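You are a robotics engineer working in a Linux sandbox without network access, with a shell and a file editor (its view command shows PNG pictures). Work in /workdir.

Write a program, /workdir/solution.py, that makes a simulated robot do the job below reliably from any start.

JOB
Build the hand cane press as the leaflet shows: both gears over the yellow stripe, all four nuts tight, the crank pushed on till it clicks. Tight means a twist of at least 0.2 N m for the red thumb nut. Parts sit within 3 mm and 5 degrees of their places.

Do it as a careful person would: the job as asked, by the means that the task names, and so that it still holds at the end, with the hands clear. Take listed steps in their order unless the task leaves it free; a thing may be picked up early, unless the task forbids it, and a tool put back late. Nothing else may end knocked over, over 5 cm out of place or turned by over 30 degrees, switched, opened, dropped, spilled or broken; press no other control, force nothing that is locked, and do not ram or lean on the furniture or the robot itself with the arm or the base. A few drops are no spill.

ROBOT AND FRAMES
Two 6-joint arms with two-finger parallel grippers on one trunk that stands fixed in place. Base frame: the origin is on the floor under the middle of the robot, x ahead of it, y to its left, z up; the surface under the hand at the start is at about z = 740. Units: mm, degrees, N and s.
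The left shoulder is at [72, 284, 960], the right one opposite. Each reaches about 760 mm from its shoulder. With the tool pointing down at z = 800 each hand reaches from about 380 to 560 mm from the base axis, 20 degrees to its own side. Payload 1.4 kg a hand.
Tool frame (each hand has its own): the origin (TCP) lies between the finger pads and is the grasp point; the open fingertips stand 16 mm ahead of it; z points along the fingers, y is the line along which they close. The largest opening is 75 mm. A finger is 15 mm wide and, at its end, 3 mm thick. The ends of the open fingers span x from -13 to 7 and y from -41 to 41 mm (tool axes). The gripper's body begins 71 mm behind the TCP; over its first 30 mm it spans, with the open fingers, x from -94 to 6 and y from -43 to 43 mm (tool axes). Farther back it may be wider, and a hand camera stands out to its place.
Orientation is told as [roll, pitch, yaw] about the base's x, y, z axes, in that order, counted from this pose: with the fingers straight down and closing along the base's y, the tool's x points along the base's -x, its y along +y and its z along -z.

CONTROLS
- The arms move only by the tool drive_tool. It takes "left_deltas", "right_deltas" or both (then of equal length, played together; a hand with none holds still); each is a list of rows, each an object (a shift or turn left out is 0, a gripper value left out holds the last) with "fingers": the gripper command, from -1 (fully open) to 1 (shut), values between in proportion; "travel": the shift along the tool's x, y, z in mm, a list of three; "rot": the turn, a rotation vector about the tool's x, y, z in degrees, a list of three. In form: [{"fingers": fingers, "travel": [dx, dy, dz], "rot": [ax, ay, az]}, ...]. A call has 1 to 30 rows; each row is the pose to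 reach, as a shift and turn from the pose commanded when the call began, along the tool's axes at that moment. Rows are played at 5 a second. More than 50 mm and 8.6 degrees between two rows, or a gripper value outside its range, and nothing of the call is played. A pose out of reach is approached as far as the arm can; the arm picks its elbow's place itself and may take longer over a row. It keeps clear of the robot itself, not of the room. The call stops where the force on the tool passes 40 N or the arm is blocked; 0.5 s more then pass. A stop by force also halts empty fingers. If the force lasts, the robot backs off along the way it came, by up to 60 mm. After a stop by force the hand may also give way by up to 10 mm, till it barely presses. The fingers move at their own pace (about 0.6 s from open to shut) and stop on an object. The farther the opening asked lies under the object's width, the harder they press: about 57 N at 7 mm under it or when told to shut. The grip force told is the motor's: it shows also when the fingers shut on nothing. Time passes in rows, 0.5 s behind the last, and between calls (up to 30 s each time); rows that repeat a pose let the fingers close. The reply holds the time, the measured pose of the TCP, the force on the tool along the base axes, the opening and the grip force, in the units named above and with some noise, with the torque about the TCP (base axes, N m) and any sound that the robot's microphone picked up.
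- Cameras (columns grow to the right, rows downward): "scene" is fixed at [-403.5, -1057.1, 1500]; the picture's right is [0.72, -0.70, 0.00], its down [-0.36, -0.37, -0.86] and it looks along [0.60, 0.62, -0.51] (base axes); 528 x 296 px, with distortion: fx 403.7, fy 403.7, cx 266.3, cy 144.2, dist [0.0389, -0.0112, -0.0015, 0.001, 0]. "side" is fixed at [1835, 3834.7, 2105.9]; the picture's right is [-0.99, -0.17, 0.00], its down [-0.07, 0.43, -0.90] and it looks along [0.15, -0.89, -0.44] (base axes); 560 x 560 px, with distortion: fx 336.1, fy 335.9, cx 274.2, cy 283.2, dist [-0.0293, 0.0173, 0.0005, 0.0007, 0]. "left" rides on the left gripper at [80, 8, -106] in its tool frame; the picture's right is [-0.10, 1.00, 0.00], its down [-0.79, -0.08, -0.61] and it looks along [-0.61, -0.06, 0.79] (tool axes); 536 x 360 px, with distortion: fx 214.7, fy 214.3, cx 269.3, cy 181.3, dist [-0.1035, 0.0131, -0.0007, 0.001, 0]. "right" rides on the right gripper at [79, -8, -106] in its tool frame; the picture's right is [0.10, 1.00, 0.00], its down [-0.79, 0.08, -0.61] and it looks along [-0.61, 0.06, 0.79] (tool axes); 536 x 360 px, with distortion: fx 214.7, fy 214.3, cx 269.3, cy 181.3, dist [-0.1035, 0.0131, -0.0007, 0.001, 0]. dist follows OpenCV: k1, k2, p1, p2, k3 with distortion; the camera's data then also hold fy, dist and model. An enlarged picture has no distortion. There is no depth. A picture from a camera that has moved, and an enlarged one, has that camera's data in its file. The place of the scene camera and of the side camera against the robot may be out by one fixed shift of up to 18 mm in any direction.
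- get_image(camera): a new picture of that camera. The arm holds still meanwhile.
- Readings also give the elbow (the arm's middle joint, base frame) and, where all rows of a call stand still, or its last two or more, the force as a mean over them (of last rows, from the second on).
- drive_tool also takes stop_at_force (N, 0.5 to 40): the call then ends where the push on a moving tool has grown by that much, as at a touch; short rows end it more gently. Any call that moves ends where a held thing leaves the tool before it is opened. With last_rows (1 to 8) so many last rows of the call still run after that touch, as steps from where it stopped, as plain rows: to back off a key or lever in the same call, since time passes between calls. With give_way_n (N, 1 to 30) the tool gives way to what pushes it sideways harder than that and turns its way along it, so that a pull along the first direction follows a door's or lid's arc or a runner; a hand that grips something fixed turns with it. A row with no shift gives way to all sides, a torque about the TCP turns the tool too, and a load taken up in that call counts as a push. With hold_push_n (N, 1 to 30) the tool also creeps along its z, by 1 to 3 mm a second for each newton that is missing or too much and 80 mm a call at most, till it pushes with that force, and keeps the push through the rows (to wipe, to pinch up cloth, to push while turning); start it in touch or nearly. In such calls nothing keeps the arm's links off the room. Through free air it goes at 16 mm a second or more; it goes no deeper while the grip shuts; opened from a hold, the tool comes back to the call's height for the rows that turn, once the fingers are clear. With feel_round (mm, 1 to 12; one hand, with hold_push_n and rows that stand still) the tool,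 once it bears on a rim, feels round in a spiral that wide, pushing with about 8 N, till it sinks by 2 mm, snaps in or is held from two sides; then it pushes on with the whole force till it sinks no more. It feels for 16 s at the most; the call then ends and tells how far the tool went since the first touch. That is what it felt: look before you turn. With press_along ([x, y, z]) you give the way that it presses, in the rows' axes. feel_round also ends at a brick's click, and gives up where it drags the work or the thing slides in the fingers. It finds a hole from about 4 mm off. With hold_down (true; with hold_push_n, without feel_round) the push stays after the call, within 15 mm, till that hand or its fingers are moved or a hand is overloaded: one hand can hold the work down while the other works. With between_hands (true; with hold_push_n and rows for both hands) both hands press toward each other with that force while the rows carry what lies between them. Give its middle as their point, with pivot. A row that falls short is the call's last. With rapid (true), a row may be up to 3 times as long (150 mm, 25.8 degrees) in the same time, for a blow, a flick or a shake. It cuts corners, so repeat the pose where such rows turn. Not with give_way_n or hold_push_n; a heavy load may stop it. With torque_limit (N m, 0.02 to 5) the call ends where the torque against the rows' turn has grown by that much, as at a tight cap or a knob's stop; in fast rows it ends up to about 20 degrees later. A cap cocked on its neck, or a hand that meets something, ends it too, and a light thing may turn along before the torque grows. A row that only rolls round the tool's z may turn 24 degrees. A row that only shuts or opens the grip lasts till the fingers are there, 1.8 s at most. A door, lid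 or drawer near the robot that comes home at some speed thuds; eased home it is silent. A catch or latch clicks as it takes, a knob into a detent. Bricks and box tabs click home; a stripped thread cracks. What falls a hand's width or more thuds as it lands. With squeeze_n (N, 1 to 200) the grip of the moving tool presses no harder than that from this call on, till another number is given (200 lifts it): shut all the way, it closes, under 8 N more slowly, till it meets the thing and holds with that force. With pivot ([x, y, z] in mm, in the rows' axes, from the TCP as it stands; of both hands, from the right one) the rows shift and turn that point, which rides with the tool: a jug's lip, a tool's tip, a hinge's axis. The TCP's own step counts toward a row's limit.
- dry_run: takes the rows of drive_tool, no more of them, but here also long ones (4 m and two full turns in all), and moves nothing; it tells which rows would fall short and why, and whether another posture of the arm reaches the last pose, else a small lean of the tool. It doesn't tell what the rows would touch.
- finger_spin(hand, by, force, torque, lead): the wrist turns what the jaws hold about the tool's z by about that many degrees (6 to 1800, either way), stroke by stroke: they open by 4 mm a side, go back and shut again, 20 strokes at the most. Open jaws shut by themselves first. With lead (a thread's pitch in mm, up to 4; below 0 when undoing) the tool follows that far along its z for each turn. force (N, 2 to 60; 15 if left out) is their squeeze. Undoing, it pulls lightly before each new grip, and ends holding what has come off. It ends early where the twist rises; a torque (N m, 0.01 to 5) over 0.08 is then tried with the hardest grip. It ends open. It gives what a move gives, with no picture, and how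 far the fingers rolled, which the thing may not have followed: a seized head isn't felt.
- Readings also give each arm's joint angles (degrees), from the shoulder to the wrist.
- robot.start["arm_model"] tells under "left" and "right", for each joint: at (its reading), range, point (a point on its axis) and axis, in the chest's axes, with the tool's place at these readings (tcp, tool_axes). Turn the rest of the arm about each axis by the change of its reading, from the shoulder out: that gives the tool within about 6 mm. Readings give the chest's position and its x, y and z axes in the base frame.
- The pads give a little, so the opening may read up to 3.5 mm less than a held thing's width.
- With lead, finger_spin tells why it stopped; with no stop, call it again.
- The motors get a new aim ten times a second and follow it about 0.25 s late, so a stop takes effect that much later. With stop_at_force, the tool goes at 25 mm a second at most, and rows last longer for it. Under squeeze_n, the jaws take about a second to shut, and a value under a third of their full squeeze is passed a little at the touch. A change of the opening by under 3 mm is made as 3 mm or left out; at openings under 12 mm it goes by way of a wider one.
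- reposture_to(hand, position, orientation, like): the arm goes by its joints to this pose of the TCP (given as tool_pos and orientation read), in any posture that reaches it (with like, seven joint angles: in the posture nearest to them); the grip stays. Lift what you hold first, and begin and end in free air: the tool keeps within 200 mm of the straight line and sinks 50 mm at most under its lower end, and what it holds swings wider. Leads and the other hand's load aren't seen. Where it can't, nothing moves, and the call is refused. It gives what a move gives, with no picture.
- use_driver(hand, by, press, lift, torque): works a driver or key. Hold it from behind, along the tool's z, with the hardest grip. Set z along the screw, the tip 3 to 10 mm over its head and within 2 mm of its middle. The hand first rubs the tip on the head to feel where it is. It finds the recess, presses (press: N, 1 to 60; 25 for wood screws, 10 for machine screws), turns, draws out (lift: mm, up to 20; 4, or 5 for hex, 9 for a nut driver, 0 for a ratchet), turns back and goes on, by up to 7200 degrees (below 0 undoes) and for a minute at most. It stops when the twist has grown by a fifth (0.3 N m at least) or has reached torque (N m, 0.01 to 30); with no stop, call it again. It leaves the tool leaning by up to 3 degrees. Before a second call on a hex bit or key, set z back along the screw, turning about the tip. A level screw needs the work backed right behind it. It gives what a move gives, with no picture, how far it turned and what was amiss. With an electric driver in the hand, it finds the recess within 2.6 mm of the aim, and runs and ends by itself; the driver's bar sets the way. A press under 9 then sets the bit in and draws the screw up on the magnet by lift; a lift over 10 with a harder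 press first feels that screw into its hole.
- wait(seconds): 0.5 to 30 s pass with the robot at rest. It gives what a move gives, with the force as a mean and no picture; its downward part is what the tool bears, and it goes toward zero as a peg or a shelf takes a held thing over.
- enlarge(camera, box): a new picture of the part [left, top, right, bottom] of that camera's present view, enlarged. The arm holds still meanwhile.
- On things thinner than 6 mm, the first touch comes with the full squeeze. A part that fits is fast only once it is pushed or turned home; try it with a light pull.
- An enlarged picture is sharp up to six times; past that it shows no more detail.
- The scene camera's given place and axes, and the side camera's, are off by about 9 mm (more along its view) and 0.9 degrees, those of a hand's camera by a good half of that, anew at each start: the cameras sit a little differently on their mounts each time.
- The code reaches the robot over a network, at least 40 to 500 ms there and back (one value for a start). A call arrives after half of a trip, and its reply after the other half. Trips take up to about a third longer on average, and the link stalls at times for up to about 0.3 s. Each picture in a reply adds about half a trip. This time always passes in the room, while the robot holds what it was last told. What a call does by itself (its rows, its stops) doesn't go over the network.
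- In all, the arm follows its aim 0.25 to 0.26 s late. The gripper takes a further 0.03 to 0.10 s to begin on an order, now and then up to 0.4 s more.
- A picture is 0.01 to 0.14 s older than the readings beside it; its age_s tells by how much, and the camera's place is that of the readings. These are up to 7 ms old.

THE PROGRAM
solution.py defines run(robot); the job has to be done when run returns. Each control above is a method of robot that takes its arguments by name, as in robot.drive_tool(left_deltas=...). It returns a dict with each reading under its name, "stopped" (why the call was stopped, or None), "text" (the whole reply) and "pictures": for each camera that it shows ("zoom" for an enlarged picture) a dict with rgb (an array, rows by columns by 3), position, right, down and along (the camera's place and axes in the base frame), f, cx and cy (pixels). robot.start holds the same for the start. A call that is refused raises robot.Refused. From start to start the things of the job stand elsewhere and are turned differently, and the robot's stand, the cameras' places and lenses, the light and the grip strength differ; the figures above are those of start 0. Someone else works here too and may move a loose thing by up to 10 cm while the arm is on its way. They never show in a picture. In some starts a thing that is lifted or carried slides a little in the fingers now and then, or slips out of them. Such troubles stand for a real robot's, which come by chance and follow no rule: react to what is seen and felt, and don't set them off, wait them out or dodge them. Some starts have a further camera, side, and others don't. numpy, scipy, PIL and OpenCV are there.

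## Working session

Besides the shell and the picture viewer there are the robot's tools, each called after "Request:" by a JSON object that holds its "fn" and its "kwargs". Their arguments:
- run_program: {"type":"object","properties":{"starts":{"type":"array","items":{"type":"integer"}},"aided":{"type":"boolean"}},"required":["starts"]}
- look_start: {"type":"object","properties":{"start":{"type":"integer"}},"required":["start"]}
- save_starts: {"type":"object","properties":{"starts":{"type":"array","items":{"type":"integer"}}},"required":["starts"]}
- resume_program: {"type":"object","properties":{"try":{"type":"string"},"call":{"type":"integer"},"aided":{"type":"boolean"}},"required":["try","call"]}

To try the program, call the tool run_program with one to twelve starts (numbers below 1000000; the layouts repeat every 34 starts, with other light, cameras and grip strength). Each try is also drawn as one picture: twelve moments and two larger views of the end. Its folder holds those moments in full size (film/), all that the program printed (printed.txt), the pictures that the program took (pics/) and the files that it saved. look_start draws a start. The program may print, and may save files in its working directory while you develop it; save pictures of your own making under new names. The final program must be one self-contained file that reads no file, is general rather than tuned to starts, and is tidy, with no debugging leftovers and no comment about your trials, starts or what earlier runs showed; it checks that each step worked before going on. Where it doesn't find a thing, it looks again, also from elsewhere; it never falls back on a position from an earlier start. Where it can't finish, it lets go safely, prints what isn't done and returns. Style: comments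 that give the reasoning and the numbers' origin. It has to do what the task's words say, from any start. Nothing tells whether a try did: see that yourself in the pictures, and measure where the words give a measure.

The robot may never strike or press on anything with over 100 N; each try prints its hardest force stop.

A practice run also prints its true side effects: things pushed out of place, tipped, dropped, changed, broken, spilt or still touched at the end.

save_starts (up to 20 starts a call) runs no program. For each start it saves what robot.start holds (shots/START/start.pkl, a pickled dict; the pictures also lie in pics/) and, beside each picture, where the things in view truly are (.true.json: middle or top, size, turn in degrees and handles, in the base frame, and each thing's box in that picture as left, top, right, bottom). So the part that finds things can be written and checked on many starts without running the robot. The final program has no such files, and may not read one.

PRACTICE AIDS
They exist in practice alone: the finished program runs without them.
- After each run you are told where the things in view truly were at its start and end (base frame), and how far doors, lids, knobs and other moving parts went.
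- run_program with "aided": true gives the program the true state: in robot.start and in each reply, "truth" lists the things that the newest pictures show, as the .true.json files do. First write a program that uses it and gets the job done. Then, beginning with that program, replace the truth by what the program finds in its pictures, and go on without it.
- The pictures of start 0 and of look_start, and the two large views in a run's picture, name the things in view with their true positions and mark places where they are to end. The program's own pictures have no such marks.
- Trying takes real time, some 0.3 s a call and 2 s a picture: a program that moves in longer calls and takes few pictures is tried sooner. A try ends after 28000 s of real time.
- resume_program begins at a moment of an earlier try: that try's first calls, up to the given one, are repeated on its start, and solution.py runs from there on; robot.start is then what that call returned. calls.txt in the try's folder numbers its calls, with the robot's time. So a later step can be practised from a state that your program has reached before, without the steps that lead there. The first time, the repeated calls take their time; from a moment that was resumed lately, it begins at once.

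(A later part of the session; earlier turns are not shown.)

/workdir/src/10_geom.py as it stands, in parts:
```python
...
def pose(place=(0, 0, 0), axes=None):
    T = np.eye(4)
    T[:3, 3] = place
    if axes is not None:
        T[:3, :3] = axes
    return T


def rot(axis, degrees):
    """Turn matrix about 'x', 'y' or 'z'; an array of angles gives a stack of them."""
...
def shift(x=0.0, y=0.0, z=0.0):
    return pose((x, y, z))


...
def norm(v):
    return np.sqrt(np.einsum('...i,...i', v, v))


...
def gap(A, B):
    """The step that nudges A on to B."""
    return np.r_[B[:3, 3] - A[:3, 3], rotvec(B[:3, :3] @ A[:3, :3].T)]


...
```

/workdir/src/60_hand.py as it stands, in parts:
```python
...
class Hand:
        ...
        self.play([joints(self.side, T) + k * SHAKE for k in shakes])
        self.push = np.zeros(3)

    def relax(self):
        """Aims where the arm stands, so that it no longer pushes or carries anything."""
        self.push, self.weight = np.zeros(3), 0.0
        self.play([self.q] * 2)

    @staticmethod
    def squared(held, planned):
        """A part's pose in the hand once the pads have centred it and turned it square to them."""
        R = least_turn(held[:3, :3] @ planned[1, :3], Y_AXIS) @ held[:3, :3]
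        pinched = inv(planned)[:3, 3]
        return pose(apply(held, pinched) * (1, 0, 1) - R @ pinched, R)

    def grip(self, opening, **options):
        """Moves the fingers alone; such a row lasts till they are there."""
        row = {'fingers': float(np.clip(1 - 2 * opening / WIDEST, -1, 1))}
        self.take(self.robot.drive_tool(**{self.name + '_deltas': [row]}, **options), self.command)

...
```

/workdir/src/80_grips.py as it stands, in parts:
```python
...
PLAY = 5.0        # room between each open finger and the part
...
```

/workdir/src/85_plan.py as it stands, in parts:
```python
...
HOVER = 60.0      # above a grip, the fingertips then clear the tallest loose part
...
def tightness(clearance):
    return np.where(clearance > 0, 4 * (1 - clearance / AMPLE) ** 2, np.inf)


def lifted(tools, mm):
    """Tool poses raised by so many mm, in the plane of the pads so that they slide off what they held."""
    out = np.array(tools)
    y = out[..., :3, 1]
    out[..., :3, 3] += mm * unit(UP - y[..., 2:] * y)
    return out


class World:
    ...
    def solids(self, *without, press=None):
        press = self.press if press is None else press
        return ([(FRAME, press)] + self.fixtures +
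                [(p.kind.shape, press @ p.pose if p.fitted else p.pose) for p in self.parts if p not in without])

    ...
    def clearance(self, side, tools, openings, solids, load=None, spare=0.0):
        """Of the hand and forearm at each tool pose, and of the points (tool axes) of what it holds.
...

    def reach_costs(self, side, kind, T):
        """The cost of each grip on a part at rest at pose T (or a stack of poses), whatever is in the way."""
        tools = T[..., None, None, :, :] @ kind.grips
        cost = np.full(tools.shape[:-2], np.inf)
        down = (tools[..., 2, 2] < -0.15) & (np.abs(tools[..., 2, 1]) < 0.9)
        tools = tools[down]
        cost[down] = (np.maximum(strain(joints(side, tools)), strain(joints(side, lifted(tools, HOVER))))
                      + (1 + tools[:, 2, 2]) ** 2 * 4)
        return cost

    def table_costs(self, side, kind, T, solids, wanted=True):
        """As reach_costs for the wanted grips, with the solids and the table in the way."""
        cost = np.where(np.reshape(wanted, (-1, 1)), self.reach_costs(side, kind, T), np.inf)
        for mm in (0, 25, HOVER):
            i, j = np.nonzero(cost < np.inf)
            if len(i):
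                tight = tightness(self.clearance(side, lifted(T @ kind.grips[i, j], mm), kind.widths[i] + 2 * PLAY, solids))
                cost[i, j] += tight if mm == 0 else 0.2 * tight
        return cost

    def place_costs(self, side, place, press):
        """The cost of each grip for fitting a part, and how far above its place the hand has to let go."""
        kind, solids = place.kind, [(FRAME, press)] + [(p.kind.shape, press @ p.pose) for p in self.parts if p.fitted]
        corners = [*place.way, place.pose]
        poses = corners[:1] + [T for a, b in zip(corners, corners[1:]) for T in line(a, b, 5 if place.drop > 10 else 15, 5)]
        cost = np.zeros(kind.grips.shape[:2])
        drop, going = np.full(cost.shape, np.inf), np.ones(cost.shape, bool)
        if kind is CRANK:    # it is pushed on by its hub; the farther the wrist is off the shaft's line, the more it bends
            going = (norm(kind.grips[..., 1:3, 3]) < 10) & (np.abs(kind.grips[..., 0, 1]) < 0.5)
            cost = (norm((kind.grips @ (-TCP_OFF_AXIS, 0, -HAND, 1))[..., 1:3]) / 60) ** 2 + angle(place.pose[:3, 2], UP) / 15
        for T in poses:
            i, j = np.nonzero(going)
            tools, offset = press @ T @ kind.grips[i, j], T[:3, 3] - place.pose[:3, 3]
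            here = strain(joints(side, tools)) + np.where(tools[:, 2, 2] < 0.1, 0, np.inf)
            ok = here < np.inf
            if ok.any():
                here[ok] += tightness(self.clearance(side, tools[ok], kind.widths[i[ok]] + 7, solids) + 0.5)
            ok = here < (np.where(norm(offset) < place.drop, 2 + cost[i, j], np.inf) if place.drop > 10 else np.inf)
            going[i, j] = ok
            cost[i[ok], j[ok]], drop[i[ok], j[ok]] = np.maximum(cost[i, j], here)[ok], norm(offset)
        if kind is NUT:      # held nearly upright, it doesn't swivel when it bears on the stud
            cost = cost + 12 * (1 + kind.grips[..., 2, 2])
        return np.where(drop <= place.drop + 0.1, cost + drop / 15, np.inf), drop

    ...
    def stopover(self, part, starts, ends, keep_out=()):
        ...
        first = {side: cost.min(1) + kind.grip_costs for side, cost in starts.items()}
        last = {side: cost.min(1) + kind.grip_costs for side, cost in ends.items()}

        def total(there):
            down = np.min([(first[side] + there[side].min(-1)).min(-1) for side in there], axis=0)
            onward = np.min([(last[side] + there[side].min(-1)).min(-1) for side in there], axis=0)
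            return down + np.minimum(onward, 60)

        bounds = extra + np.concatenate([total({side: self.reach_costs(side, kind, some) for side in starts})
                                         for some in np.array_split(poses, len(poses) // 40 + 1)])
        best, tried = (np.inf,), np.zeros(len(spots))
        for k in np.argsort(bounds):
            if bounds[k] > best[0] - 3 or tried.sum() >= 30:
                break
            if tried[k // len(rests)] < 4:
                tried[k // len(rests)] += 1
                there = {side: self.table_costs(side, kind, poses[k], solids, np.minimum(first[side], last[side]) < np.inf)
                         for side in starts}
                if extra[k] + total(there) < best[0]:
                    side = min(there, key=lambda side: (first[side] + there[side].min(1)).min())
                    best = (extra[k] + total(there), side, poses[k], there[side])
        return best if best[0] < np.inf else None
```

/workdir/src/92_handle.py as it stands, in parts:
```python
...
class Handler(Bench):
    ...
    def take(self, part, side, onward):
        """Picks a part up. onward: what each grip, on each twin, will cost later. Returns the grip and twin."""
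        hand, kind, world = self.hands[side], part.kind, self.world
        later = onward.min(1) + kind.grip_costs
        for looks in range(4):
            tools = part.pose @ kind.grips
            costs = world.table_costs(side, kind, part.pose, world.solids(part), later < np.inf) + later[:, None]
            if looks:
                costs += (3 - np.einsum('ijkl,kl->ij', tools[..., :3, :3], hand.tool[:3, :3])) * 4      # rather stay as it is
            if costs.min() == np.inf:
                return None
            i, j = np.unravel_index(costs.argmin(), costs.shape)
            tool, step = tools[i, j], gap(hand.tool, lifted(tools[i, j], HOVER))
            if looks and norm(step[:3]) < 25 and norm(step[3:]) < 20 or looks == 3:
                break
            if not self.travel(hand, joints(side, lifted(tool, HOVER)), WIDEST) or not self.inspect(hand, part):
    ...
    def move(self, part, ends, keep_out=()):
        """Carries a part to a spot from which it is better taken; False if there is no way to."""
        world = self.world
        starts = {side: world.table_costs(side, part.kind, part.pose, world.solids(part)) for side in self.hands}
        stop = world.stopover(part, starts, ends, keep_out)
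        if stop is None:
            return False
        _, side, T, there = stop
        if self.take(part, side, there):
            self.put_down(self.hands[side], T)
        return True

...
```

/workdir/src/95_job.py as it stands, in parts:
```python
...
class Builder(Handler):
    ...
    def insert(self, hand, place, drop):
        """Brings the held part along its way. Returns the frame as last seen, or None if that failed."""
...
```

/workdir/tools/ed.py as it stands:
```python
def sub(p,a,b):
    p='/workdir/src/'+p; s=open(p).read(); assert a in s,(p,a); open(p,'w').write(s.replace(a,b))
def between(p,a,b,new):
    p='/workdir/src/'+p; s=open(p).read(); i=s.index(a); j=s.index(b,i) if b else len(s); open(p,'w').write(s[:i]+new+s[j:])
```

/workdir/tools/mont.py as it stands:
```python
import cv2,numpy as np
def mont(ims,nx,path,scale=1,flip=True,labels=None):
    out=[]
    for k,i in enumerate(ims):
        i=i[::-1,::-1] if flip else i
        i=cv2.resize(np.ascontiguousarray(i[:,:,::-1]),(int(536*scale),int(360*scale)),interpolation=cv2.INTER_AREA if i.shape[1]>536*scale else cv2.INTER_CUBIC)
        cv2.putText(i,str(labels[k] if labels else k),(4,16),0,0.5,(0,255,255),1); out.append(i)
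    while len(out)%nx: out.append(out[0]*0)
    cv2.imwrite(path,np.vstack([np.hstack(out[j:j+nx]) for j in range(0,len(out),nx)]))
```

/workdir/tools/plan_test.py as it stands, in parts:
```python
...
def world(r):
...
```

```bash
cd /workdir; cat src/95_job.py; cat exp/spy.py exp/r1.py exp/r4.py tools/build.sh tools/plan_test.py tools/ed.py tools/ov.py tools/off.py
```

```text
# ----------------------------------------------------------------------------
# Building the press
# ----------------------------------------------------------------------------
PITCH = 1.25         # of the studs' thread (M8)
LOOSE_NUT = 8.5      # a nut slips down to this height above its seat before the thread begins


class Builder(Handler):
    def __init__(self, robot):
        super().__init__(robot)
        self.steps = leaflet()

    def prepare(self):
        self.draw_near({step[0].kind: step[0] for step in self.steps})

    def fetch(self, places):
        """Gets a part into a hand, in a grip that suits one of the places.

        Returns the hand, that place and how far above it the hand must let go.
        """
        world, kind = self.world, places[0].kind
        plans = {side: np.array([world.place_costs(side, place, world.press) for place in places]) for side in self.hands}
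        ends = {side: plan[:, 0].min(0) for side, plan in plans.items()}
        if min(cost.min() for cost in ends.values()) == np.inf:
            raise Unfinished(f'neither hand can reach the place of the {kind.name}')
        for _ in range(10):
            loose = [p for p in world.parts if p.kind is kind and not p.fitted]
            if not loose:
                if not self.note_parts(self.tour()) and not self.note_parts(self.tour(25, 260)):
                    break
                continue
            starts = {(p, side): world.table_costs(side, kind, p.pose, world.solids(p)).min(1) + kind.grip_costs
                      for p in loose for side in self.hands}
            direct = {key: (cost + ends[key[1]].min(1)).min() for key, cost in starts.items()}
            part, side = min(direct, key=direct.get)
            if direct[part, side] < np.inf:
                grip = self.take(part, side, ends[side])
                if grip:
                    costs, drops = plans[side][:, :, grip[0], grip[1]].T
                    return self.hands[side], places[costs.argmin()], drops[costs.argmin()]
            elif not any(self.move(p, ends) for p in sorted(loose, key=lambda p: min(starts[p, side].min() for side in ends))):
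                break
        raise Unfinished(f'no {kind.name} could be taken up')

    def sight(self, hand, press):
        """Where the frame is seen from here, which is all that counts; and how the part lies in the hand."""
        world = self.world
        screens = [(p.kind.shape, press @ p.pose, 1.0) for p in world.parts if p.fitted]
        if hand.part:
            screens.append((hand.part.kind.shape, hand.tool @ hand.held, 1.5))
        picture = hand.look(apply(press, FRAME.corners), 5)
        T, score, _ = fit(picture, FRAME, press, springs(5, 0.8), (14, 9, 6, 4, 3), 'green', screens, most=700)
        return T if score > 0.4 else press

    def line_up(self, hand, T, press):
        """Brings the held part to pose T (press axes) by sight. Returns the frame as seen, None if the part is lost."""
        for _ in range(4):
            press = self.sight(hand, press)
            if not self.check_hold(hand, press):
                return None
            tool = press @ T @ inv(hand.held)
            step = gap(hand.tool, tool)
            near = norm(step[:3]) < 4 and norm(step[3:]) < 2.5
            if not near:
                hand.glide(tool, 10)
            hand.settle(tool, 1.3, 2)
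            if near:
                break
        return press

    def advance(self, hand, start, end):
        """Takes the held part from one pose to another, in stages so short that a snag does no harm."""
        way = unit(end[:3, 3] - start[:3, 3])
        for T in line(start, end, 15, 6):
            hand.glide(T @ inv(hand.held), 4)
            for force in (3, 5, None):
                if gap(hand.tool @ hand.held, T)[:3] @ way < 3.5:
                    break
                if force is None:
                    return False
                hand.rattle(T @ inv(hand.held), force * way)
        return True

    def insert(self, hand, place, drop):
        """Brings the held part along its way. Returns the frame as last seen, or None if that failed."""
        press, kind = self.world.press, place.kind
        # A nut slips 6 mm on to its stud before the thread begins; the crank's catch is some way down its socket.
        goal = {NUT: shift(z=LOOSE_NUT - 1), CRANK: shift(x=10)}.get(kind, shift(z=drop)) @ place.pose
        corners = [*place.way, goal]
        self.travel(hand, joints(hand.side, press @ corners[0] @ inv(hand.held)))
        for k, (here, there) in enumerate(zip(corners, corners[1:])):
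            if k < min(place.stations):
                press = self.sight(hand, press) if k == 0 else press
                hand.glide(press @ there @ inv(hand.held), 8)
                continue
            for _ in range(8):
                press = self.line_up(hand, here, press)
                if press is None:
                    return None
                if self.advance(hand, press @ here, press @ there):
                    break
                hand.glide(press @ here @ inv(hand.held), 8)
            else:
                raise Unfinished(f'the {kind.name} would not go in')
        return press

    def fit_part(self, places):
        hand, place, drop = self.fetch([place for place in places if place.part is None])
        part, kind = hand.part, place.kind
        press = self.insert(hand, place, drop)
        if press is None:
            return False
        press = self.sight(hand, press)
        self.check_hold(hand, press)
        log('HELD AT', gap(press @ place.pose, hand.tool @ hand.held))
        if kind is NUT:
            self.start_thread(hand, place, press)
        elif kind is CRANK:
            self.push_on(hand, place, press)
        elif not drop:
            self.bed(hand, press @ place.pose)
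        self.let_go(hand, 3)
        part.fitted, part.pose, place.part = True, place.pose, part
        if kind is CRANK:
            hand.glide(hand.tool @ shift(z=-50), 8)
        elif kind is NUT:
            hand.glide(shift(z=25) @ hand.tool, 6)
            return self.screw_down(place)
        else:
            hand.glide(lifted(hand.tool, 20), 6)
            hand.play(hand.led(self.way_out(hand, place, press)))
        press = self.sight(hand, press)
        self.verify(hand, place, press)
        return True

    def way_out(self, hand, place, press):
        tools = [hand.tool] + [T for T in press @ np.array(place.way[::-1]) @ inv(hand.held) if T[2, 3] > hand.tool[2, 3]]
        return np.vstack([hand.straight(a, b, 10) for a, b in zip(tools, tools[1:] + tools[-1:])])

    def verify(self, hand, place, press):
        T = press @ place.pose
        picture = hand.look(apply(T, place.kind.shape.probes), 15)
        screens = [(shape, S, 1.0) for shape, S in self.world.solids(place.part, press=press) if shape is not CRADLES]
        found = refine(picture, place.kind, T, springs(3, 3), 4, screens)
        log('VERIFY', place.kind.name, gap(place.pose, inv(press) @ found))
        return likeness(picture, place.kind, found, screens)

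    def bed(self, hand, T):
        """Presses the held part down lightly and rocks it sideways, so that it finds the bottom of its seat."""
        tool = T @ inv(hand.held)
        hand.weight, hand.push = 0.0, -3 * UP
        rocks = [nudge(tool, np.r_[mm * T[:3, 1], 0, 0, 0]) for mm in (0, 4, 4, -4, -4, 2, -2, 0)]
        hand.play([q + k * SHAKE for q, k in zip(joints(hand.side, np.array(rocks)), FADING)])
        return gap(T, hand.tool @ hand.held)

    # -- nuts --------------------------------------------------------------------
    def start_thread(self, hand, place, press):
        """Turns a nut that has slipped on to its stud as far as the grip that brought it allows."""
        span = min(self.world.strokes(hand.side, place, inv(hand.held))[0], 120)
        tools = press @ shift(z=LOOSE_NUT) @ place.pose @ turn('z', -np.linspace(0, span, span // 7 + 2)) @ inv(hand.held)
        hand.push = -3 * UP
        hand.play(joints(hand.side, tools), torque_limit=0.3)

    def nut_height(self, hand, place, press, height):
        """How far a nut is seen above its seat, near a guess; None if it doesn't show on its stud."""
        T = press @ shift(z=height) @ place.pose
        picture = hand.look(apply(T, NUT.shape.probes), 10)
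        found = refine(picture, NUT, T, springs((0.2, 0.2, 5), 1), 5)
        off = gap(place.pose, inv(press) @ found)
        log('NUT AT', off, 'guess', height)
        return off[2] if likeness(picture, NUT, found)[0] > 0.3 else None

    def screw_down(self, place):
        """Runs a nut down stroke by stroke, with the hand and tilt that give the longest stroke, and tightens it."""
        world, press = self.world, self.world.press
        options = [(world.strokes(side, place, grip), side, grip, tilt) for side in self.hands for tilt in range(-40, 41, 5)
                   for grip, _, _ in [next(pinches((0, 0, 3), Y_AXIS, -UP, 26, [tilt], [9]))]]
        spans, side, grip, _ = max(options, key=lambda option: min(option[0].max(), 200) - abs(option[3]))
        hand, span, height = self.hands[side], min(spans.max(), 200), LOOSE_NUT
        first = 5 * (spans.argmax() + (spans.max() - span) // 10)
        log('STROKE', side, _, first, span)
        if span < 30:
            raise Unfinished('neither hand can turn a nut')
        seen = [press, press]      # the frame as it shows from the two ends of the stroke

        def aims(start, end, pace, z):
            shares = np.linspace(start, end, int(abs(end - start) * span / pace) + 2)
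            return list(joints(side, np.array([nudge(seen[0], s * gap(*seen)) @ shift(z=z) @ place.pose @ turn('z', -first - s * span)
                                               for s in shares]) @ grip))

        self.travel(hand, aims(1, 1, 20, 35)[0], 42)
        seen[0] = seen[1] = self.sight(hand, press)
        hand.play(hand.led(aims(1, 0, 8, 35)))
        seen[0] = self.sight(hand, seen[0])
        hand.glide(forward(side, aims(0, 0, 20, height)[0]), 8)
        stuck = 0
        for n in range(int(14 * 360 / span)):
            if n % 4 == 0 or height < 2.5:
                seen[0] = self.sight(hand, seen[0])
                now = self.nut_height(hand, place, seen[0], height)
                height = height if now is None else now
            near = height < 1.2 + PITCH * span / 360
            hand.push = -2 * UP * (n < 2)
            path = aims(0, 1, 5 if near else 14, max(height, 0))
            hand.play(path[:1] * 2)
            hand.grip(0, squeeze_n=18)
            free = hand.play(path, torque_limit=0.15 if near else 0.3, rapid=not near)
            turned = np.clip(np.argmin(norm(np.array(path) - hand.q)) / (len(path) - 1), 0, 1)
            log('fwd', n, height, turned, gap(forward(side, path[-1]), hand.tool), hand.opening, hand.reading('contact_force'), hand.reading('ft_torque').round(2).tolist(), hand.reply['time'])
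            height -= PITCH * turned * span / 360
            hand.relax()
            hand.grip(42)
            if n == 0:
                seen[1] = self.sight(hand, seen[1])
            hand.play(aims(turned, 0, 20, max(height, 0)), rapid=True)
            if not free and near:
                path = aims(0, min(1, 60 / span), 1.5, 0)
                hand.play(path[:1] * 2)
                hand.grip(0, squeeze_n=45)
                for part in (path[:len(path) // 2], path[len(path) // 2:]):
                    free = hand.play(part, torque_limit=0.3)
                    log('tight', free, gap(forward(side, path[0]), hand.tool), hand.opening, hand.reading('contact_force'), hand.reading('ft_torque').round(2).tolist())
                    if not free:
                        break
                hand.relax()
                hand.grip(42)
                if not free:
                    break
                hand.play(path[::-5] + path[:1])
        hand.grip(42, squeeze_n=200)
        self.nut_height(hand, place, self.sight(hand, seen[0]), 0)
        hand.glide(shift(z=35) @ hand.tool, 8)
        return True

    # -- the crank -----------------------------------------------------------------
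    def push_on(self, hand, place, press):
        for force in (5, 9, 13, 17, 21, 25):
            hand.rattle(press @ shift(x=4) @ place.pose @ inv(hand.held), -force * press[:3, 0], (0, 1.5, -1.5, 1.5, -1.5, 0))
            log('pushed', force, gap(press @ place.pose, hand.tool @ hand.held), hand.reading('contact_force'))
            if 'click' in hand.reply['text']:
                break
        hand.play([hand.q] * 2)
        press = self.sight(hand, press)
        self.check_hold(hand, press)
        log('CRANK AT', gap(press @ place.pose, hand.tool @ hand.held))


# ---- development wrapper: logs, overlays, checkpoints ----
import pickle,time,os,functools,traceback,builtins
np.set_printoptions(precision=1,suppress=True,linewidth=200)
LOGF=open('log.txt','w'); os.makedirs('ov',exist_ok=True); os.makedirs('ck',exist_ok=True)
STATE=dict(calls=0,depth=0,pic=None,t=0.)
def log(*a):
    LOGF.write(f"{STATE['calls']:4d} {'  '*STATE['depth']}"+' '.join(f'{x:.2f}' if isinstance(x,(float,np.floating)) else str(x) for x in a)+'\n'); LOGF.flush()
SHAPES={k.name:k.shape for k in KINDS+[LONG]}; SHAPES.update(frame=FRAME,cradles=CRADLES,f0=FINGER_SHAPES[0],f1=FINGER_SHAPES[1],body=BODY_SHAPE)
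NAMED={**{'S'+n:s for n,s in SHAPES.items()},**{'K'+k.name:k for k in KINDS+[LONG]}}
class Spy:
    def __init__(s,r): s.r=r; s.start=r.start
    def __getattr__(s,n):
        f=getattr(s.r,n)
        if n=='Refused': return f
        def g(**k):
            r=f(**k); STATE['calls']+=1; STATE['t']=r.get('time',STATE['t']); STATE['reply']=r
            if r.get('truth'): STATE['truth']=r['truth']
            t=r['text']; extra=[l for l in t.split('\n') if l.strip() and not l.startswith(('left_','right_','time','chest')) and 'joints allow' not in l]
            if n!='enlarge' and (r['stopped'] or extra): log('!!',n,r['stopped'],' | '.join(extra)[:400])
            return r
        return g
def flush_pic():
    p=STATE['pic']
    if p is None: return
    im=(255*np.clip(p.rgb/255,0,1)**0.8).astype(np.uint8); im=cv2.resize(im,None,fx=2,fy=2,interpolation=cv2.INTER_CUBIC)
    for (S,_),(T,scr) in p.fits.items():
        k,_=S.seen_edges(apply(inv(T),p.eye)); X=apply(T,S.points[k]); X=X[p.shows(X,scr)]
        for a,b in (p.project(X)[0]*2+.5).round().astype(int): cv2.circle(im,(int(a),int(b)),1,(255,0,255) if S is FRAME else (0,255,255),-1)
    cv2.imwrite(f'ov/{p.n:04d}.jpg',im[::-1,::-1,::-1],[1,88]); STATE['pic']=None
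_look,_fit,_like=Hand.look,fit,likeness
def look_(s,*a,**k):
    flush_pic(); p=_look(s,*a,**k); p.n=STATE['calls']; p.fits={}; STATE['pic']=p
    d=dict(STATE['reply']['pictures']['zoom']); d['rgb']=cv2.imencode('.png',d['rgb'])[1]
    pickle.dump(dict(pic=d,camera=p.camera,tool=s.tool,opening=s.opening,gains=s.gains.copy(),side=s.side,held=s.held if s.part else None,kind=s.part.kind.name if s.part else None,
        press=JOB[0].world.press if JOB and JOB[0].world else None,where=STATE.get('where')),open(f'ov/{p.n:04d}.pkl','wb'))
    return p
Hand.look=look_
def fit(picture,shape,T,stiffness,reaches,colour=None,screens=(),belief=None,most=400):
    r=_fit(picture,shape,T,stiffness,reaches,colour,screens,belief,most)
    if not STATE.get('quiet') and hasattr(picture,'fits'):
        picture.fits[(shape,tuple(np.round(T[:3,3]/40)))]=(r[0],screens)
        log('fit',[n for n,s in SHAPES.items() if s is shape],r[1],r[2].count,gap(T,r[0]))
    return r
def likeness(picture,kind,T,screens=()):
    r=_like(picture,kind,T,screens)
    if not STATE.get('quiet'): log('likeness',kind.name,*r)
    return r
def quiet(name):
    f=globals()[name]
    def g(*a,**k):
        q=STATE.get('quiet'); STATE['quiet']=True
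        try: r=f(*a,**k)
        finally: STATE['quiet']=q
        if not q and name=='recognise':
            log('recognise',a[1].name,r[0])
            if r[1] is not None: a[0].fits[(a[1].shape,'r')]=(r[1],())
        if name=='find_parts':
            for p in r:
                log('found',p.kind.name,p.middle,'up',p.pose[2,:3])
                for pic in a[0]: pic.fits[(p.kind.shape,id(p))]=(p.pose,())
            for pic in a[0]: STATE['pic']=pic; flush_pic()
        return r
    globals()[name]=g
for n in ('recognise','find_parts','seek_frame'): quiet(n)
def brief(x):
    if isinstance(x,Hand): return x.name
    if isinstance(x,Part): return f'{x.kind.name}@{x.middle}'
    if isinstance(x,Place): return f'{x.kind.name}>{x.pose[:3,3]}'
    if isinstance(x,np.ndarray): return f'T{x[:3,3]}' if x.shape==(4,4) else str(x) if x.size<8 else '.'
    if isinstance(x,(tuple,list)) and len(x)<5: return '('+','.join(brief(y) for y in x)+')'
    if isinstance(x,(float,np.floating)): return f'{x:.2f}'
    return str(x) if isinstance(x,(int,bool,str,np.integer,np.bool_,type(None))) else '.'
def trace(cls,name):
    f=getattr(cls,name)
    def g(s,*a,**k):
        log(name,*[brief(x) for x in a]); STATE['depth']+=1; w=STATE.get('where'); STATE['where']=name
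        try: r=f(s,*a,**k)
        finally: STATE['depth']-=1; STATE['where']=w
        log(name,'->',brief(r)); return r
    setattr(cls,name,g)
def aimed(name):
    f=getattr(Hand,name)
    def g(s,T,*a,**k):
        r=f(s,T,*a,**k); log(s.name,name,T[:3,3],'miss',gap(T,s.tool),'F',s.reading('contact_force'),'open',s.opening); return r
    setattr(Hand,name,g)
for n in ('glide','settle'): aimed(n)
aimed('rattle')
_grip=Hand.grip
def grip_(s,o,**k):
    T=s.tool; _grip(s,o,**k); log(s.name,'grip',o,'->',s.opening,s.reading('finger_force'),'moved',gap(T,s.tool))
Hand.grip=grip_
_both=drive_both
def drive_both(hands,aims,*a,**k):
    r=_both(hands,aims,*a,**k); log('both',*[f"{h.tool[:3,3]} lag{gap(forward(h.side,q[-1]),h.tool)} F{h.reading('contact_force')}" for h,q in zip(hands,aims)]); return r
_arch=Bench.arch
def arch_(s,h,q,*a):
    r=_arch(s,h,q,*a); log(h.name,'arch',q,'miss',gap(forward(h.side,q),h.tool),'dq',(h.q-q).round(2).tolist()); return r
Bench.arch=arch_
for c in (Bench,Handler,Builder):
    for n,f in list(vars(c).items()):
        if callable(f) and not isinstance(f,staticmethod) and n not in('__init__','arch','travel','viewpoint','sight_frame','balance','relocate'): trace(c,n)
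JOB=[]; TRACE=[]
_take=Hand.take
def take_(s,reply,command):
    _take(s,reply,command); TRACE.append(dict(j=s.reading('joint angles'),pos=s.reading('tool_pos'),call=STATE['calls'],side=s.side,q=s.read_q,aim=joints(s.side,s.command),F=s.reading('contact_force'),M=s.reading('ft_torque'),part=s.part.kind.name if s.part else None,where=STATE.get('where'),tag=STATE.get('tag'),true=s.q,bias=s.bias.copy(),held=s.held))
Hand.take=take_
class P(pickle.Pickler):
    def persistent_id(s,o):
        if isinstance(o,Spy): return 'robot'
        if isinstance(o,(Shape,Kind)):
            for n,v in NAMED.items():
                if v is o: return n
        if isinstance(o,type) and o.__name__ in('Hand','Part','World','Ground','Place','Builder'): return 'C'+o.__name__
def checkpoint(job,tag,**extra):
    flush_pic(); P(open(f'ck/{tag}.pkl','wb')).dump((STATE['calls'],job,extra)); log('CHECKPOINT',tag,'call',STATE['calls'],'t',STATE['t'],'cpu',time.process_time())
def restore(robot,path):
    class U(pickle.Unpickler):
        def persistent_load(s,n): return robot if n=='robot' else globals()[n[1:]] if n[0]=='C' else NAMED[n]
    STATE['calls'],job,extra=U(open(path,'rb')).load()
    fresh=leaflet()
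    for a,b in zip(fresh,job.steps):
        for x,y in zip(a,b): x.part=y.part
    for h in job.hands.values():
        for k,v in dict(bias=np.zeros(6),weight=0.,push=np.zeros(3)).items(): h.__dict__.setdefault(k,v)
        h.__dict__.pop('droop',None)
    for p in job.world.parts: p.__dict__.setdefault('rise',0.)
    job.steps=fresh; JOB[:]=[job]
    return job
def guarded(f):
    def run(robot):
        try: f(Spy(robot))
        except Exception: log(traceback.format_exc()); builtins.print(traceback.format_exc()[-600:])
        flush_pic(); pickle.dump(TRACE,open('trace.pkl','wb'))
    return run
@guarded
def run(robot):
    job=Builder(robot); JOB[:]=[job]
    job.get_bearings(); job.survey(); checkpoint(job,'survey')
    job.prepare(); checkpoint(job,'near')
@guarded
def run(robot):
    job=restore(robot,'/workdir/runs/015_start2/ck/near.pkl'); todo=[7,7,8,9]
    for p in job.world.parts:
        if p.kind is BRIDGE: p.pose=pose((666,p.pose[1,3],755),rot('z',90))
    for m,n in enumerate(todo):
        try: job.fit_part(job.steps[n])
        except Unfinished as e: log('UNFINISHED',e)
        checkpoint(job,f's{n}_{m}')
#!/bin/bash
# usage: build.sh UPTO extra.py
cd /workdir; : > solution.py
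for f in src/*.py; do n=$(basename $f); [[ ${n:0:2} > $1 ]] || cat $f >> solution.py; done
shift; for f in "$@"; do cat $f >> solution.py; done
python3 -m py_compile solution.py
import sys; sys.path.insert(0,'/workdir/tools')
from dev import *
t=time.time(); load_src('85',globals()); print('load',time.time()-t,len(HAND_SAMPLES),[(k.name,k.grips.shape[:2]) for k in KINDS])
K={k.name:k for k in KINDS+[LONG]}
def world(r):
    table,boards,F,parts=pickle.load(open(f'/workdir/runs/{r}/world.pkl','rb'))
    G=Ground.__new__(Ground); G.bench,G.table,G.boards=F,table,boards
    G.cells=apply(F,np.stack(np.meshgrid(np.arange(-570, 570, 3.), np.arange(-390, 240, 3.), [4.]), -1)[:, :, 0])
    W=World(F,G); W.parts=[Part(K[n],T) for n,T in parts]; W.fixtures=[(CRADLES,p.pose) for p in W.parts if p.kind in(SHORT,LONG)]
    for p in W.parts:
        if p.kind not in (SHORT,LONG):
            low=p.pose[2,3]+p.kind.lowest(p.pose[:3,:3]); g=G.height(apply(p.pose,p.kind.shape.corners)); p.pose[2,3]-=(apply(p.pose,p.kind.shape.corners)[:,2]-g).min()
    return W
def desc(T,F):
    L=inv(F)@T; return f"tilt{np.degrees(np.arccos(-T[2,2])):.0f} x{L[:3,0].round(1)}"
def simulate(W,verbose=False):
    steps=leaflet()
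    for step in steps:
        for n in range(1 if step[0].kind is CRANK else len(step)):
            places=step if step[0].kind is CRANK else [p for p in step if p.part is None]; kind=step[0].kind; t=time.time()
            plans={s:np.array([W.place_costs(s,p,W.press) for p in places]) for s in(1,-1)}; E={s:p[:,0].min(0) for s,p in plans.items()}; msg=''
            cand=[p for p in W.parts if p.kind is kind and not p.fitted]
            if not cand: print(kind.name,'missing'); continue
            for hop in range(4):
                ST={(p,s):W.table_costs(s,kind,p.pose,W.solids(p)) for p in cand for s in(1,-1)}
                D={k:v.min(1)+E[k[1]].min(1)+kind.grip_costs for k,v in ST.items()}; p,s=min(D,key=lambda k:D[k].min()); c=D[p,s].min()
                if c<np.inf: break
                p=min(cand,key=lambda p:min(ST[p,s].min() for s in(1,-1))); st=W.stopover(p,{s:ST[p,s] for s in E},E)
                msg+=f' | at {p.middle.round()} up {p.pose[2,:3].round(1)} start '+' '.join(f'{ST[p,s].min():.1f}/{W.table_costs(s,kind,p.pose,[]).min():.1f}/{W.reach_costs(s,kind,p.pose).min():.1f}' for s in(1,-1))+(f' stop {st[0]:.1f} side{st[1]} at{st[2][:3,3].round()}' if st else ' NONE')
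                if not st: break
                p.pose=st[2]
            place=places[0]
            if c<np.inf:
                i=D[p,s].argmin(); j=E[s][i].argmin(); k=plans[s][:,0,i,j].argmin(); place=places[k]
                msg+=f' | direct {c:.1f} side{s} drop{plans[s][k,1,i,j]:.0f} {kind.grips[i,j][:3,3].round()} '+desc(W.press@place.pose@kind.grips[i,j],W.press)+(f' spin{rotvec(place.pose[:3,:3])[0]:.0f}' if kind is CRANK else '')
            p.fitted=True; p.pose=place.pose; place.part=p
            if kind is NUT:
                o=[(W.strokes(s,place,next(pinches((0,0,3),Y_AXIS,-UP,26,[a],[9]))[0]).max(),s,a) for s in(1,-1) for a in range(-40,41,5)]
                o=max(o,key=lambda o:min(o[0],200)-abs(o[2])); msg+=f' stroke {o}'
                if o[0]<120: msg+=' start'
            if verbose or 'start' in msg or c>14 or kind is CRANK: print(f'{kind.name:12s}{place.pose[:2,3]} t{time.time()-t:.1f} goal',' '.join(f'{E[s].min():.1f}' for s in E),msg,flush=True)
if __name__=='__main__':
  for r in sys.argv[1:]:
    if r=='-v': continue
    W=world(r); F=W.press; d=np.clip(F[0,3]-435,0,175); W.press=F@shift(y=-d); print('==',r,W.press[:2,3]); simulate(W,'-v' in sys.argv)
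def sub(p,a,b):
    p='/workdir/src/'+p; s=open(p).read(); assert a in s,(p,a); open(p,'w').write(s.replace(a,b))
def between(p,a,b,new):
    p='/workdir/src/'+p; s=open(p).read(); i=s.index(a); j=s.index(b,i) if b else len(s); open(p,'w').write(s[:i]+new+s[j:])
import sys,glob; sys.path.insert(0,'/workdir/tools')
from dev import *
r=sys.argv[1]; fs=sorted(glob.glob(f'/workdir/runs/{r}/ov/*.jpg')); n=lambda f:int(f[-8:-4]); sel=[]
for a in sys.argv[2:]:
    if '-' in a: lo,hi=map(int,a.split('-')); sel+=[f for f in fs if lo<=n(f)<=hi]
    else: sel+=[f for f in fs if n(f)==int(a)]
nx=1 if len(sel)==1 else 2 if len(sel)<=4 else 3 if len(sel)<=9 else 4; w={1:1072,2:800,3:600,4:480}[nx]
mont([cv2.imread(f)[...,::-1] for f in sel],nx,w=w,h=w*2//3,flip=False,labels=[n(f) for f in sel])
# offline: load sources + spy's restore
import sys; sys.path.insert(0,'/workdir/tools')
from dev import *
def offline(g):
    load_src('99',g); os.makedirs('/tmp/off',exist_ok=True); os.chdir('/tmp/off'); exec(open('/workdir/exp/spy.py').read(),g)
```

```bash
cd /workdir; ls -la --time-style=full-iso runs/014_start10 runs/015_start2 runs/016_start2 | cut -c24-; for r in 014_start10 015_start2 016_start2 023_start2; do ls -l --time-style=full-iso runs/$r/ov runs/$r/pics 2>/dev/null| awk '{print $7}' | sort | sed -n '4p;$p'; tail -1 runs/$r/calls.txt | cut -c1-150; done; grep CHECKPOINT runs/016_start2/log.txt runs/015_start*/log.txt; df -h /workdir | tail -1; free -g | head -2; cat tools/dev.py | head -40
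```

```text
nt     4096 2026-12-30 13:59:46.006945266 +0000 .
nt     4096 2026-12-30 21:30:56.643782260 +0000 ..
nt     1216 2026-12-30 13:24:52.244117899 +0000 cal.pkl
nt     2137 1970-01-01 00:00:00.000000000 +0000 calls.txt
nt 21880218 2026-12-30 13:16:16.010864568 +0000 data.pkl
nt     4096 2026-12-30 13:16:23.266864793 +0000 film
nt  1321585 1970-01-01 00:00:00.000000000 +0000 film.png
nt     4096 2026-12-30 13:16:13.765839541 +0000 pics
nt        0 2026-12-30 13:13:35.827003955 +0000 printed.txt
nt    43142 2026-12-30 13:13:35.525870927 +0000 solution.py
nt     3883 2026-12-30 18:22:31.788718811 +0000 world.pkl



nt    4096 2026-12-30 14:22:09.058986792 +0000 .
nt    4096 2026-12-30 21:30:56.643782260 +0000 ..
nt    2290 1970-01-01 00:00:00.000000000 +0000 calls.txt
nt    4096 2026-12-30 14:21:52.782525347 +0000 ck
nt    4096 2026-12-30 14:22:08.982986790 +0000 film
nt 1348905 1970-01-01 00:00:00.000000000 +0000 film.png
nt   22859 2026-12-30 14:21:52.785033064 +0000 log.txt
nt    4096 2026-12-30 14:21:52.778986289 +0000 ov
nt    4096 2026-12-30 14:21:52.551028280 +0000 pics
nt       0 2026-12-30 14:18:34.295241907 +0000 printed.txt
nt  103073 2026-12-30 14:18:33.971385838 +0000 solution.py



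nt    4096 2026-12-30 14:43:23.655026201 +0000 .
nt    4096 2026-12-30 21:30:56.643782260 +0000 ..
nt    9992 1970-01-01 00:00:00.000000000 +0000 calls.txt
nt    4096 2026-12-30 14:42:55.974038427 +0000 ck
nt    4096 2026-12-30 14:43:23.619026200 +0000 film
nt 1339321 1970-01-01 00:00:00.000000000 +0000 film.png
nt   46138 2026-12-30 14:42:55.976174845 +0000 log.txt
nt    4096 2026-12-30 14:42:55.971025345 +0000 ov
nt   12288 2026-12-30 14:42:55.899183619 +0000 pics
nt       0 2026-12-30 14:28:16.815144964 +0000 printed.txt
nt  106719 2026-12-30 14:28:16.524020237 +0000 solution.py
00:00:00.000000000
00:00:00.000000000
113 100.7 s drive_tool

14:21:52.782525347
112 171.9 s enlarge

14:42:55.974038427
459 590.2 s enlarge

21:35:43.618632156
253 395.0 s drive_tool
runs/016_start2/log.txt: 174 CHECKPOINT s00 call 174 t 242.90 cpu 4.15
runs/016_start2/log.txt: 239 CHECKPOINT s10 call 239 t 314.30 cpu 5.73
runs/016_start2/log.txt: 272 CHECKPOINT s20 call 272 t 357.90 cpu 7.37
runs/016_start2/log.txt: 335 CHECKPOINT s21 call 335 t 435.60 cpu 9.67
runs/016_start2/log.txt: 459 CHECKPOINT s30 call 459 t 590.00 cpu 16.05
runs/015_start2/log.txt:  74 CHECKPOINT survey call 74 t 121.80 cpu 24.52
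runs/015_start2/log.txt: 112 CHECKPOINT near call 112 t 171.70 cpu 25.95
runs/015_start5/log.txt:  52 CHECKPOINT survey call 52 t 81.80 cpu 31.05
runs/015_start5/log.txt:  95 CHECKPOINT near call 95 t 180.70 cpu 33.69
/dev/vda        252G  3.5G   78G   5% /
               total        used        free      shared  buff/cache   available
Mem:               3           0           3           0           0           3
import sys,pickle,glob,time,os
os.environ['OPENBLAS_NUM_THREADS']='1'
sys.path.insert(0,'/workdir/tools')
from mont import mont
import numpy as np, cv2
np.set_printoptions(precision=2,suppress=True,linewidth=200)
def load_src(upto='99',g=None):
    g={} if g is None else g
    for f in sorted(glob.glob('/workdir/src/*.py')):
        if f.split('/')[-1][:2]<=upto: exec(compile(open(f).read(),f,'exec'),g)
    def overlay(pic,S,T,im=None,col=(255,0,255),screens=(),gamma=0.8):
        if im is None: im=(255*np.clip(pic.rgb/255,0,1)**gamma).astype(np.uint8)
        k,_=S.seen_edges(g['apply'](g['inv'](T),pic.eye)); X=g['apply'](T,S.points[k]); X=X[pic.shows(X,screens)]
        for a,b in pic.project(X)[0].round().astype(int): cv2.circle(im,(int(a),int(b)),0,col)
        return im
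    g['overlay']=overlay
    return g
def data(run):
    D=pickle.load(open(f'/workdir/runs/{run}/data.pkl','rb'))
    if os.path.exists(f'/workdir/runs/{run}/cal.pkl'): D.update(pickle.load(open(f'/workdir/runs/{run}/cal.pkl','rb')))
    for s in D['log']:
        if s['pic']['rgb'].ndim<3: s['pic']['rgb']=cv2.imdecode(s['pic']['rgb'],1)
    return D
def mont(ims,nx,path='/workdir/view/a.png',w=400,h=280,flip=True,labels=None):
    out=[]
    for k,i in enumerate(ims):
        i=i[::-1,::-1] if flip else i
        if i.ndim==2: i=np.dstack([i]*3)
        s=min(w/i.shape[1],h/i.shape[0]); j=cv2.resize(np.ascontiguousarray(i[:,:,::-1]),None,fx=s,fy=s,interpolation=cv2.INTER_AREA if s<1 else cv2.INTER_CUBIC)[:h,:w]
        c=np.zeros((h,w,3),np.uint8); c[:j.shape[0],:j.shape[1]]=j
        cv2.putText(c,str(labels[k] if labels else k),(4,14),0,0.45,(0,255,255),1); out.append(c)
    while len(out)%nx: out.append(out[0]*0)
    cv2.imwrite(path,np.vstack([np.hstack(out[j:j+nx]) for j in range(0,len(out),nx)]))
def shapefit(g,build,P,free,views,iters=3,reaches=(4,3),prior=2.0,pitch=2.0,plain=None,colour=None,minsc=0.45,most=600):
    # views: [pic,T,stiffness,belief,screens]
    for it in range(iters):
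        S=g['Shape'](*build(P),pitch=pitch)
        if plain: S.plain=plain(S.points)
        dC=[]
        for n in free:
```

```bash
cd /workdir; grep -h '!!' runs/0{15,16,17,18,19,20,21,22,23}_*/log.txt | sed 's/^ *[0-9]* *//' | cut -c1-260 | sed 's/[0-9.-]\+/N/g' | sort | uniq -c | sort -rn | head -20; grep -h "fit \['frame'\]" runs/0{16,17,18,19,20,21,22,23}_*/log.txt | awk '{printf "%s ", $4}'; echo; ls shots | head -50 | tr '\n' ' '
```

```text
     69 !! drive_tool None stops so far: N, the hardest at N N
     60 !! drive_tool None left hand out of reach, approached as far as the arm can: row N (row N: the arm would meet the robot's body; short by N mm and N degrees) | stops so far: N, the hardest at N N
     55 !! drive_tool None right joints allow a turn about the tool's z of: [N, N]
     44 !! drive_tool None left joints allow a turn about the tool's z of: [N, N]
     28 !! drive_tool None left joints allow a turn about the tool's z of: [N, N] | right joints allow a turn about the tool's z of: [N, N]
     11 !! drive_tool None right hand out of reach, approached as far as the arm can: row N (row N: the arm can't take that pose from this posture; short by N mm and N degrees) | stops so far: N, the hardest at N N
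      2 !! drive_tool None the right tool went since the first touch: [N, N, N]
      2 !! drive_tool None left hand out of reach, approached as far as the arm can: row N (row N: joint N at its end (N is at the shoulder); short by N mm and N degrees) | stops so far: N, the hardest at N N
      2 !! drive_tool None heard: thud
      1 !! drive_tool stopped in row N (right hand): the held thing left the tool; the commanded pose is now the measured one left joints allow a turn about the tool's z of: [N, N] | right joints allow a turn about the tool's z of: [N, N] | stopped in r
      1 !! drive_tool None right hand out of reach, approached as far as the arm can: row N (row N: the arm would meet the other arm; short by N mm and N degrees) | right joints allow a turn about the tool's z of: [N, N]
0.71 0.71 0.82 0.82 0.82 0.82 0.81 0.72 0.70 0.72 0.72 0.73 0.74 0.74 0.72 0.75 0.72 0.71 0.73 0.72 0.70 0.76 0.73 0.73 0.73 0.73 0.71 0.72 0.70 0.71 0.76 0.74 0.74 0.75 0.78 0.67 0.67 0.70 0.69 0.65 0.67 0.66 0.63 0.58 0.59 0.57 0.57 0.58 0.58 0.57 0.59 0.68 0.72 0.75 0.69 0.67 0.67 0.66 0.66 0.68 0.68 0.68 0.67 0.66 0.66 0.67 0.67 0.66 0.69 0.68 0.67 0.68 0.66 0.67 0.69 0.68 0.68 0.68 0.68 0.68 0.68 0.68 0.67 0.68 0.68 0.67 0.67 0.69 0.68 0.67 0.68 0.68 
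0 1 10 11 12 13 14 15 16 17 18 19 2 20 21 22 23 24 25 26 27 28 29 3 30 31 32 33 4 5 6 7 8 9 
```

View /workdir/runs/016_start2/film.png

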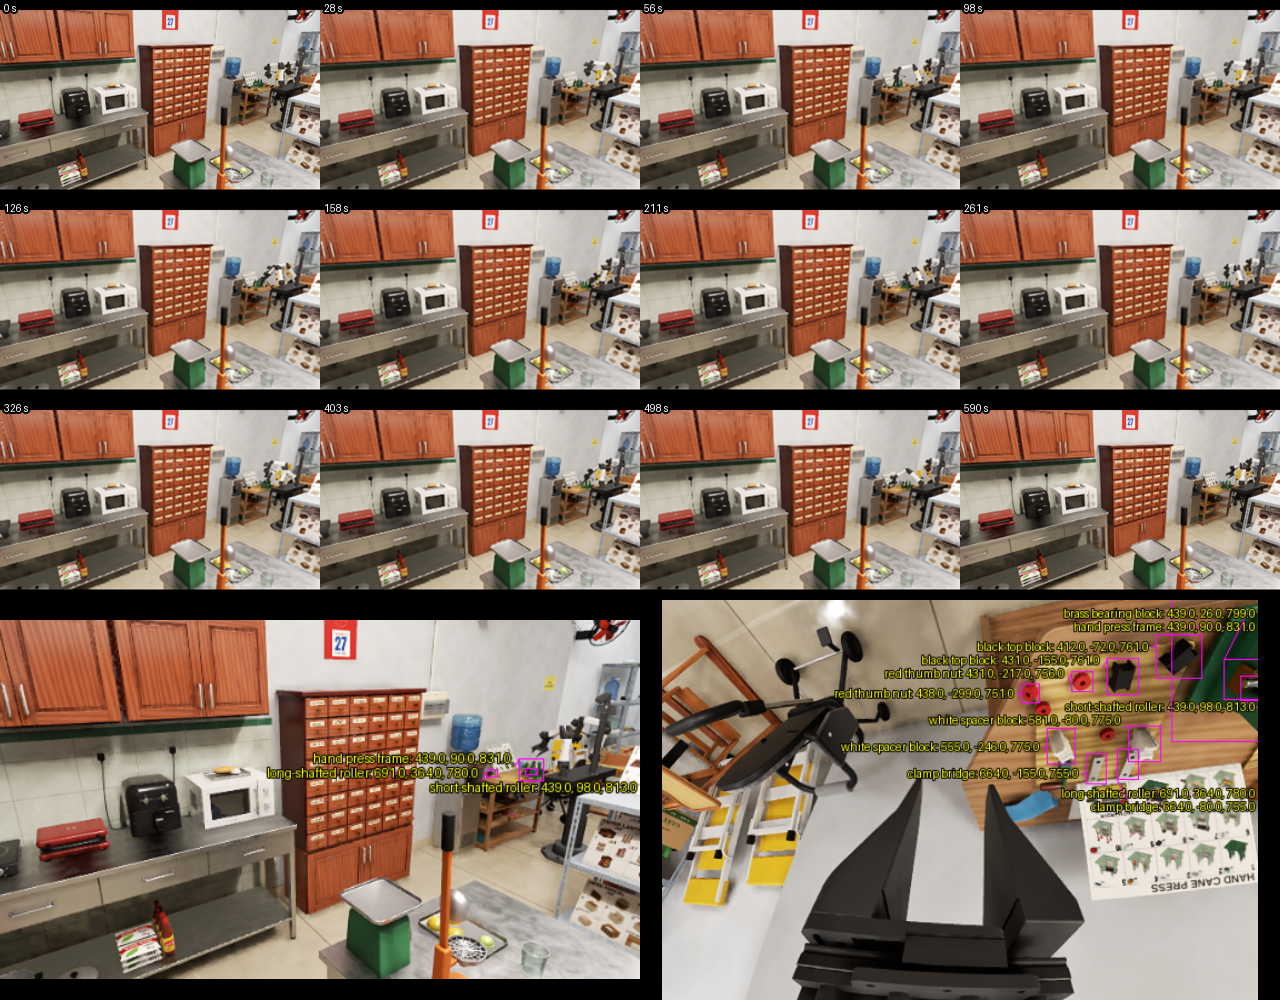

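```bash
cd /workdir; cat > /tmp/e.py <<'EOF'
import sys; sys.path.insert(0,'/workdir/tools')
from ed import *
sub('85_plan.py','''    def reach_costs(self, side, kind, T):
        """The cost of each grip on a part at rest at pose T (or a stack of poses), whatever is in the way."""
        tools = T[..., None, None, :, :] @ kind.grips
''','''    @staticmethod
    def reach_costs(side, tools):
        """The cost of each of these tool poses at the table, whatever is in the way."""
''')
between('85_plan.py','    def table_costs','    def place_costs','''    def table_costs(self, side, kind, tools, solids, wanted=True):
        """As reach_costs for the wanted ones of a kind's grips, with the solids and the table in the way."""
        cost = np.where(np.reshape(wanted, (-1, 1)), self.reach_costs(side, tools), np.inf)
        for mm in (0, 25, HOVER):
            i, j = np.nonzero(cost < np.inf)
            if len(i):
                tight = tightness(self.clearance(side, lifted(tools[i, j], mm), kind.widths[i] + 2 * PLAY, solids))
                cost[i, j] += tight if mm == 0 else 0.2 * tight
        return cost

    def pick_costs(self, side, part, wanted=True, without=None):
        """The cost of each grip on a part where it lies, and the tool's poses for them.

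        Where no grip fits square, the fingers may close askew; the part then rights itself between the pads.
        """
        tools = part.pose @ part.kind.grips
        cost = self.table_costs(side, part.kind, tools, self.solids(part, without), wanted)
        if cost.min() < np.inf:
            return cost, tools
        skews = np.array([pose((0, 0, 7 - back), rot(axis, a)) @ shift(z=-7) for axis, a, back in
                          itertools.product('xz', (12, -12, 24, -24), (0, 3))])
        tools = tools @ skews[:, None, None]
        costs = np.array([self.table_costs(side, part.kind, some, self.solids(without), wanted) + 8 + norm(gap(np.eye(4), skew)) / 3
                          for some, skew in zip(tools, skews)])
        return costs.min(0), tools[(costs.argmin(0), *np.indices(cost.shape))]

''')
sub('85_plan.py','self.reach_costs(side, kind, some) for side','self.reach_costs(side, some[:, None, None] @ kind.grips) for side')
sub('85_plan.py','''self.table_costs(side, kind, poses[k], solids, np.minimum(first[side], last[side]) < np.inf)
                         for side in starts}''','''self.table_costs(side, kind, poses[k] @ kind.grips, solids,
                                                np.minimum(first[side], last[side]) < np.inf) for side in starts}''')
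sub('92_handle.py','''            tools = part.pose @ kind.grips
            costs = world.table_costs(side, kind, part.pose, world.solids(part), later < np.inf) + later[:, None]
''','''            costs, tools = world.pick_costs(side, part, later < np.inf)
            costs += later[:, None]
''')
sub('92_handle.py','world.table_costs(side, part.kind, part.pose, world.solids(part)) for side','world.pick_costs(side, part)[0] for side')
sub('95_job.py','world.table_costs(side, kind, p.pose, world.solids(p)).min(1)','world.pick_costs(side, p)[0].min(1)')
EOF
python3 /tmp/e.py
sed -i 's/ST={(p,s):W.table_costs(s,kind,p.pose,W.solids(p)) for/ST={(p,s):W.pick_costs(s,p)[0] for/; s/W.table_costs(s,kind,p.pose,\[\])/W.table_costs(s,kind,p.pose@kind.grips,[])/; s/W.reach_costs(s,kind,p.pose)/W.reach_costs(s,p.pose@kind.grips)/' tools/plan_test.py
(python3 tools/plan_test.py 014_start10 014_start12 014_start4 > /tmp/a.txt 2>&1 &  python3 tools/plan_test.py 014_start22 014_start5 014_start3 > /tmp/b.txt 2>&1; wait); cat /tmp/a.txt /tmp/b.txt | grep -E "==|NONE|Error|start (inf|[12][0-9]\.)[^ ]* (inf|[12][0-9]\.)" | cut -c1-260
```

```text
== 014_start10 [435.14  78.5 ]
bridge      [-64.   0.] t1.1 goal 0.5 1.1  | at [548. -78. 755.] up [ 0. -0.  1.] start inf/0.7/0.2 14.4/0.4/0.2 stop 19.1 side-1 at[ 445. -116.  755.] | direct 2.9 side1 drop0 [-0. -5. 13.] tilt30 x[-0.  -0.9 -0.5]
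crank       [86.  0.] t2.5 goal 6.7 0.1  | at [ 650. -288.  755.] up [-0.1  1.  -0.1] start inf/inf/inf 14.5/inf/0.2 stop 34.5 side-1 at[ 505. -187.  761.] | direct 10.1 side-1 drop0 [25.  6. -0.] tilt45 x[-0.7  0.   0.7] spin90
== 014_start12 [435. -10.]
pan         [0. 0.] t1.5 goal 1.4 1.1  | at [457. 303. 762.] up [ 0. -0. -1.] start inf/inf/inf inf/inf/inf NONE
brass block [-64.   0.] t2.4 goal 3.0 1.5  | at [ 485. -130.  762.] up [-0.9 -0.   0.4] start inf/1.3/1.2 14.9/0.0/0.0 stop 82.2 side-1 at[608. -40. 753.] | at [608. -40. 753.] up [1. 0. 0.] start inf/inf/inf 0.3/0.3/0.3 stop 66.4 side-1 at[608. -40. 753.] | a
== 014_start4 [438.  40.]
brass block [-64.   0.] t1.3 goal 3.6 1.5  | at [468. -80. 758.] up [-0.5 -0.   0.9] start inf/0.1/0.1 3.3/0.0/0.0 NONE
== 014_start22 [435.02  74.4 ]
nut         [-64.  30.] t11.9 goal 0.6 3.7  | at [445. -28. 752.] up [-0.5  0.2  0.8] start inf/0.1/0.0 inf/0.0/0.0 NONE stroke (np.int64(225), 1, -5)
== 014_start5 [435.03  40.98]
black block [-64.   0.] t1.1 goal 1.7 4.6  | at [470. -77. 758.] up [ 0.  -0.3  1. ] start inf/inf/0.1 2.7/0.0/0.0 NONE
== 014_start3 [435.02 136.16]
```

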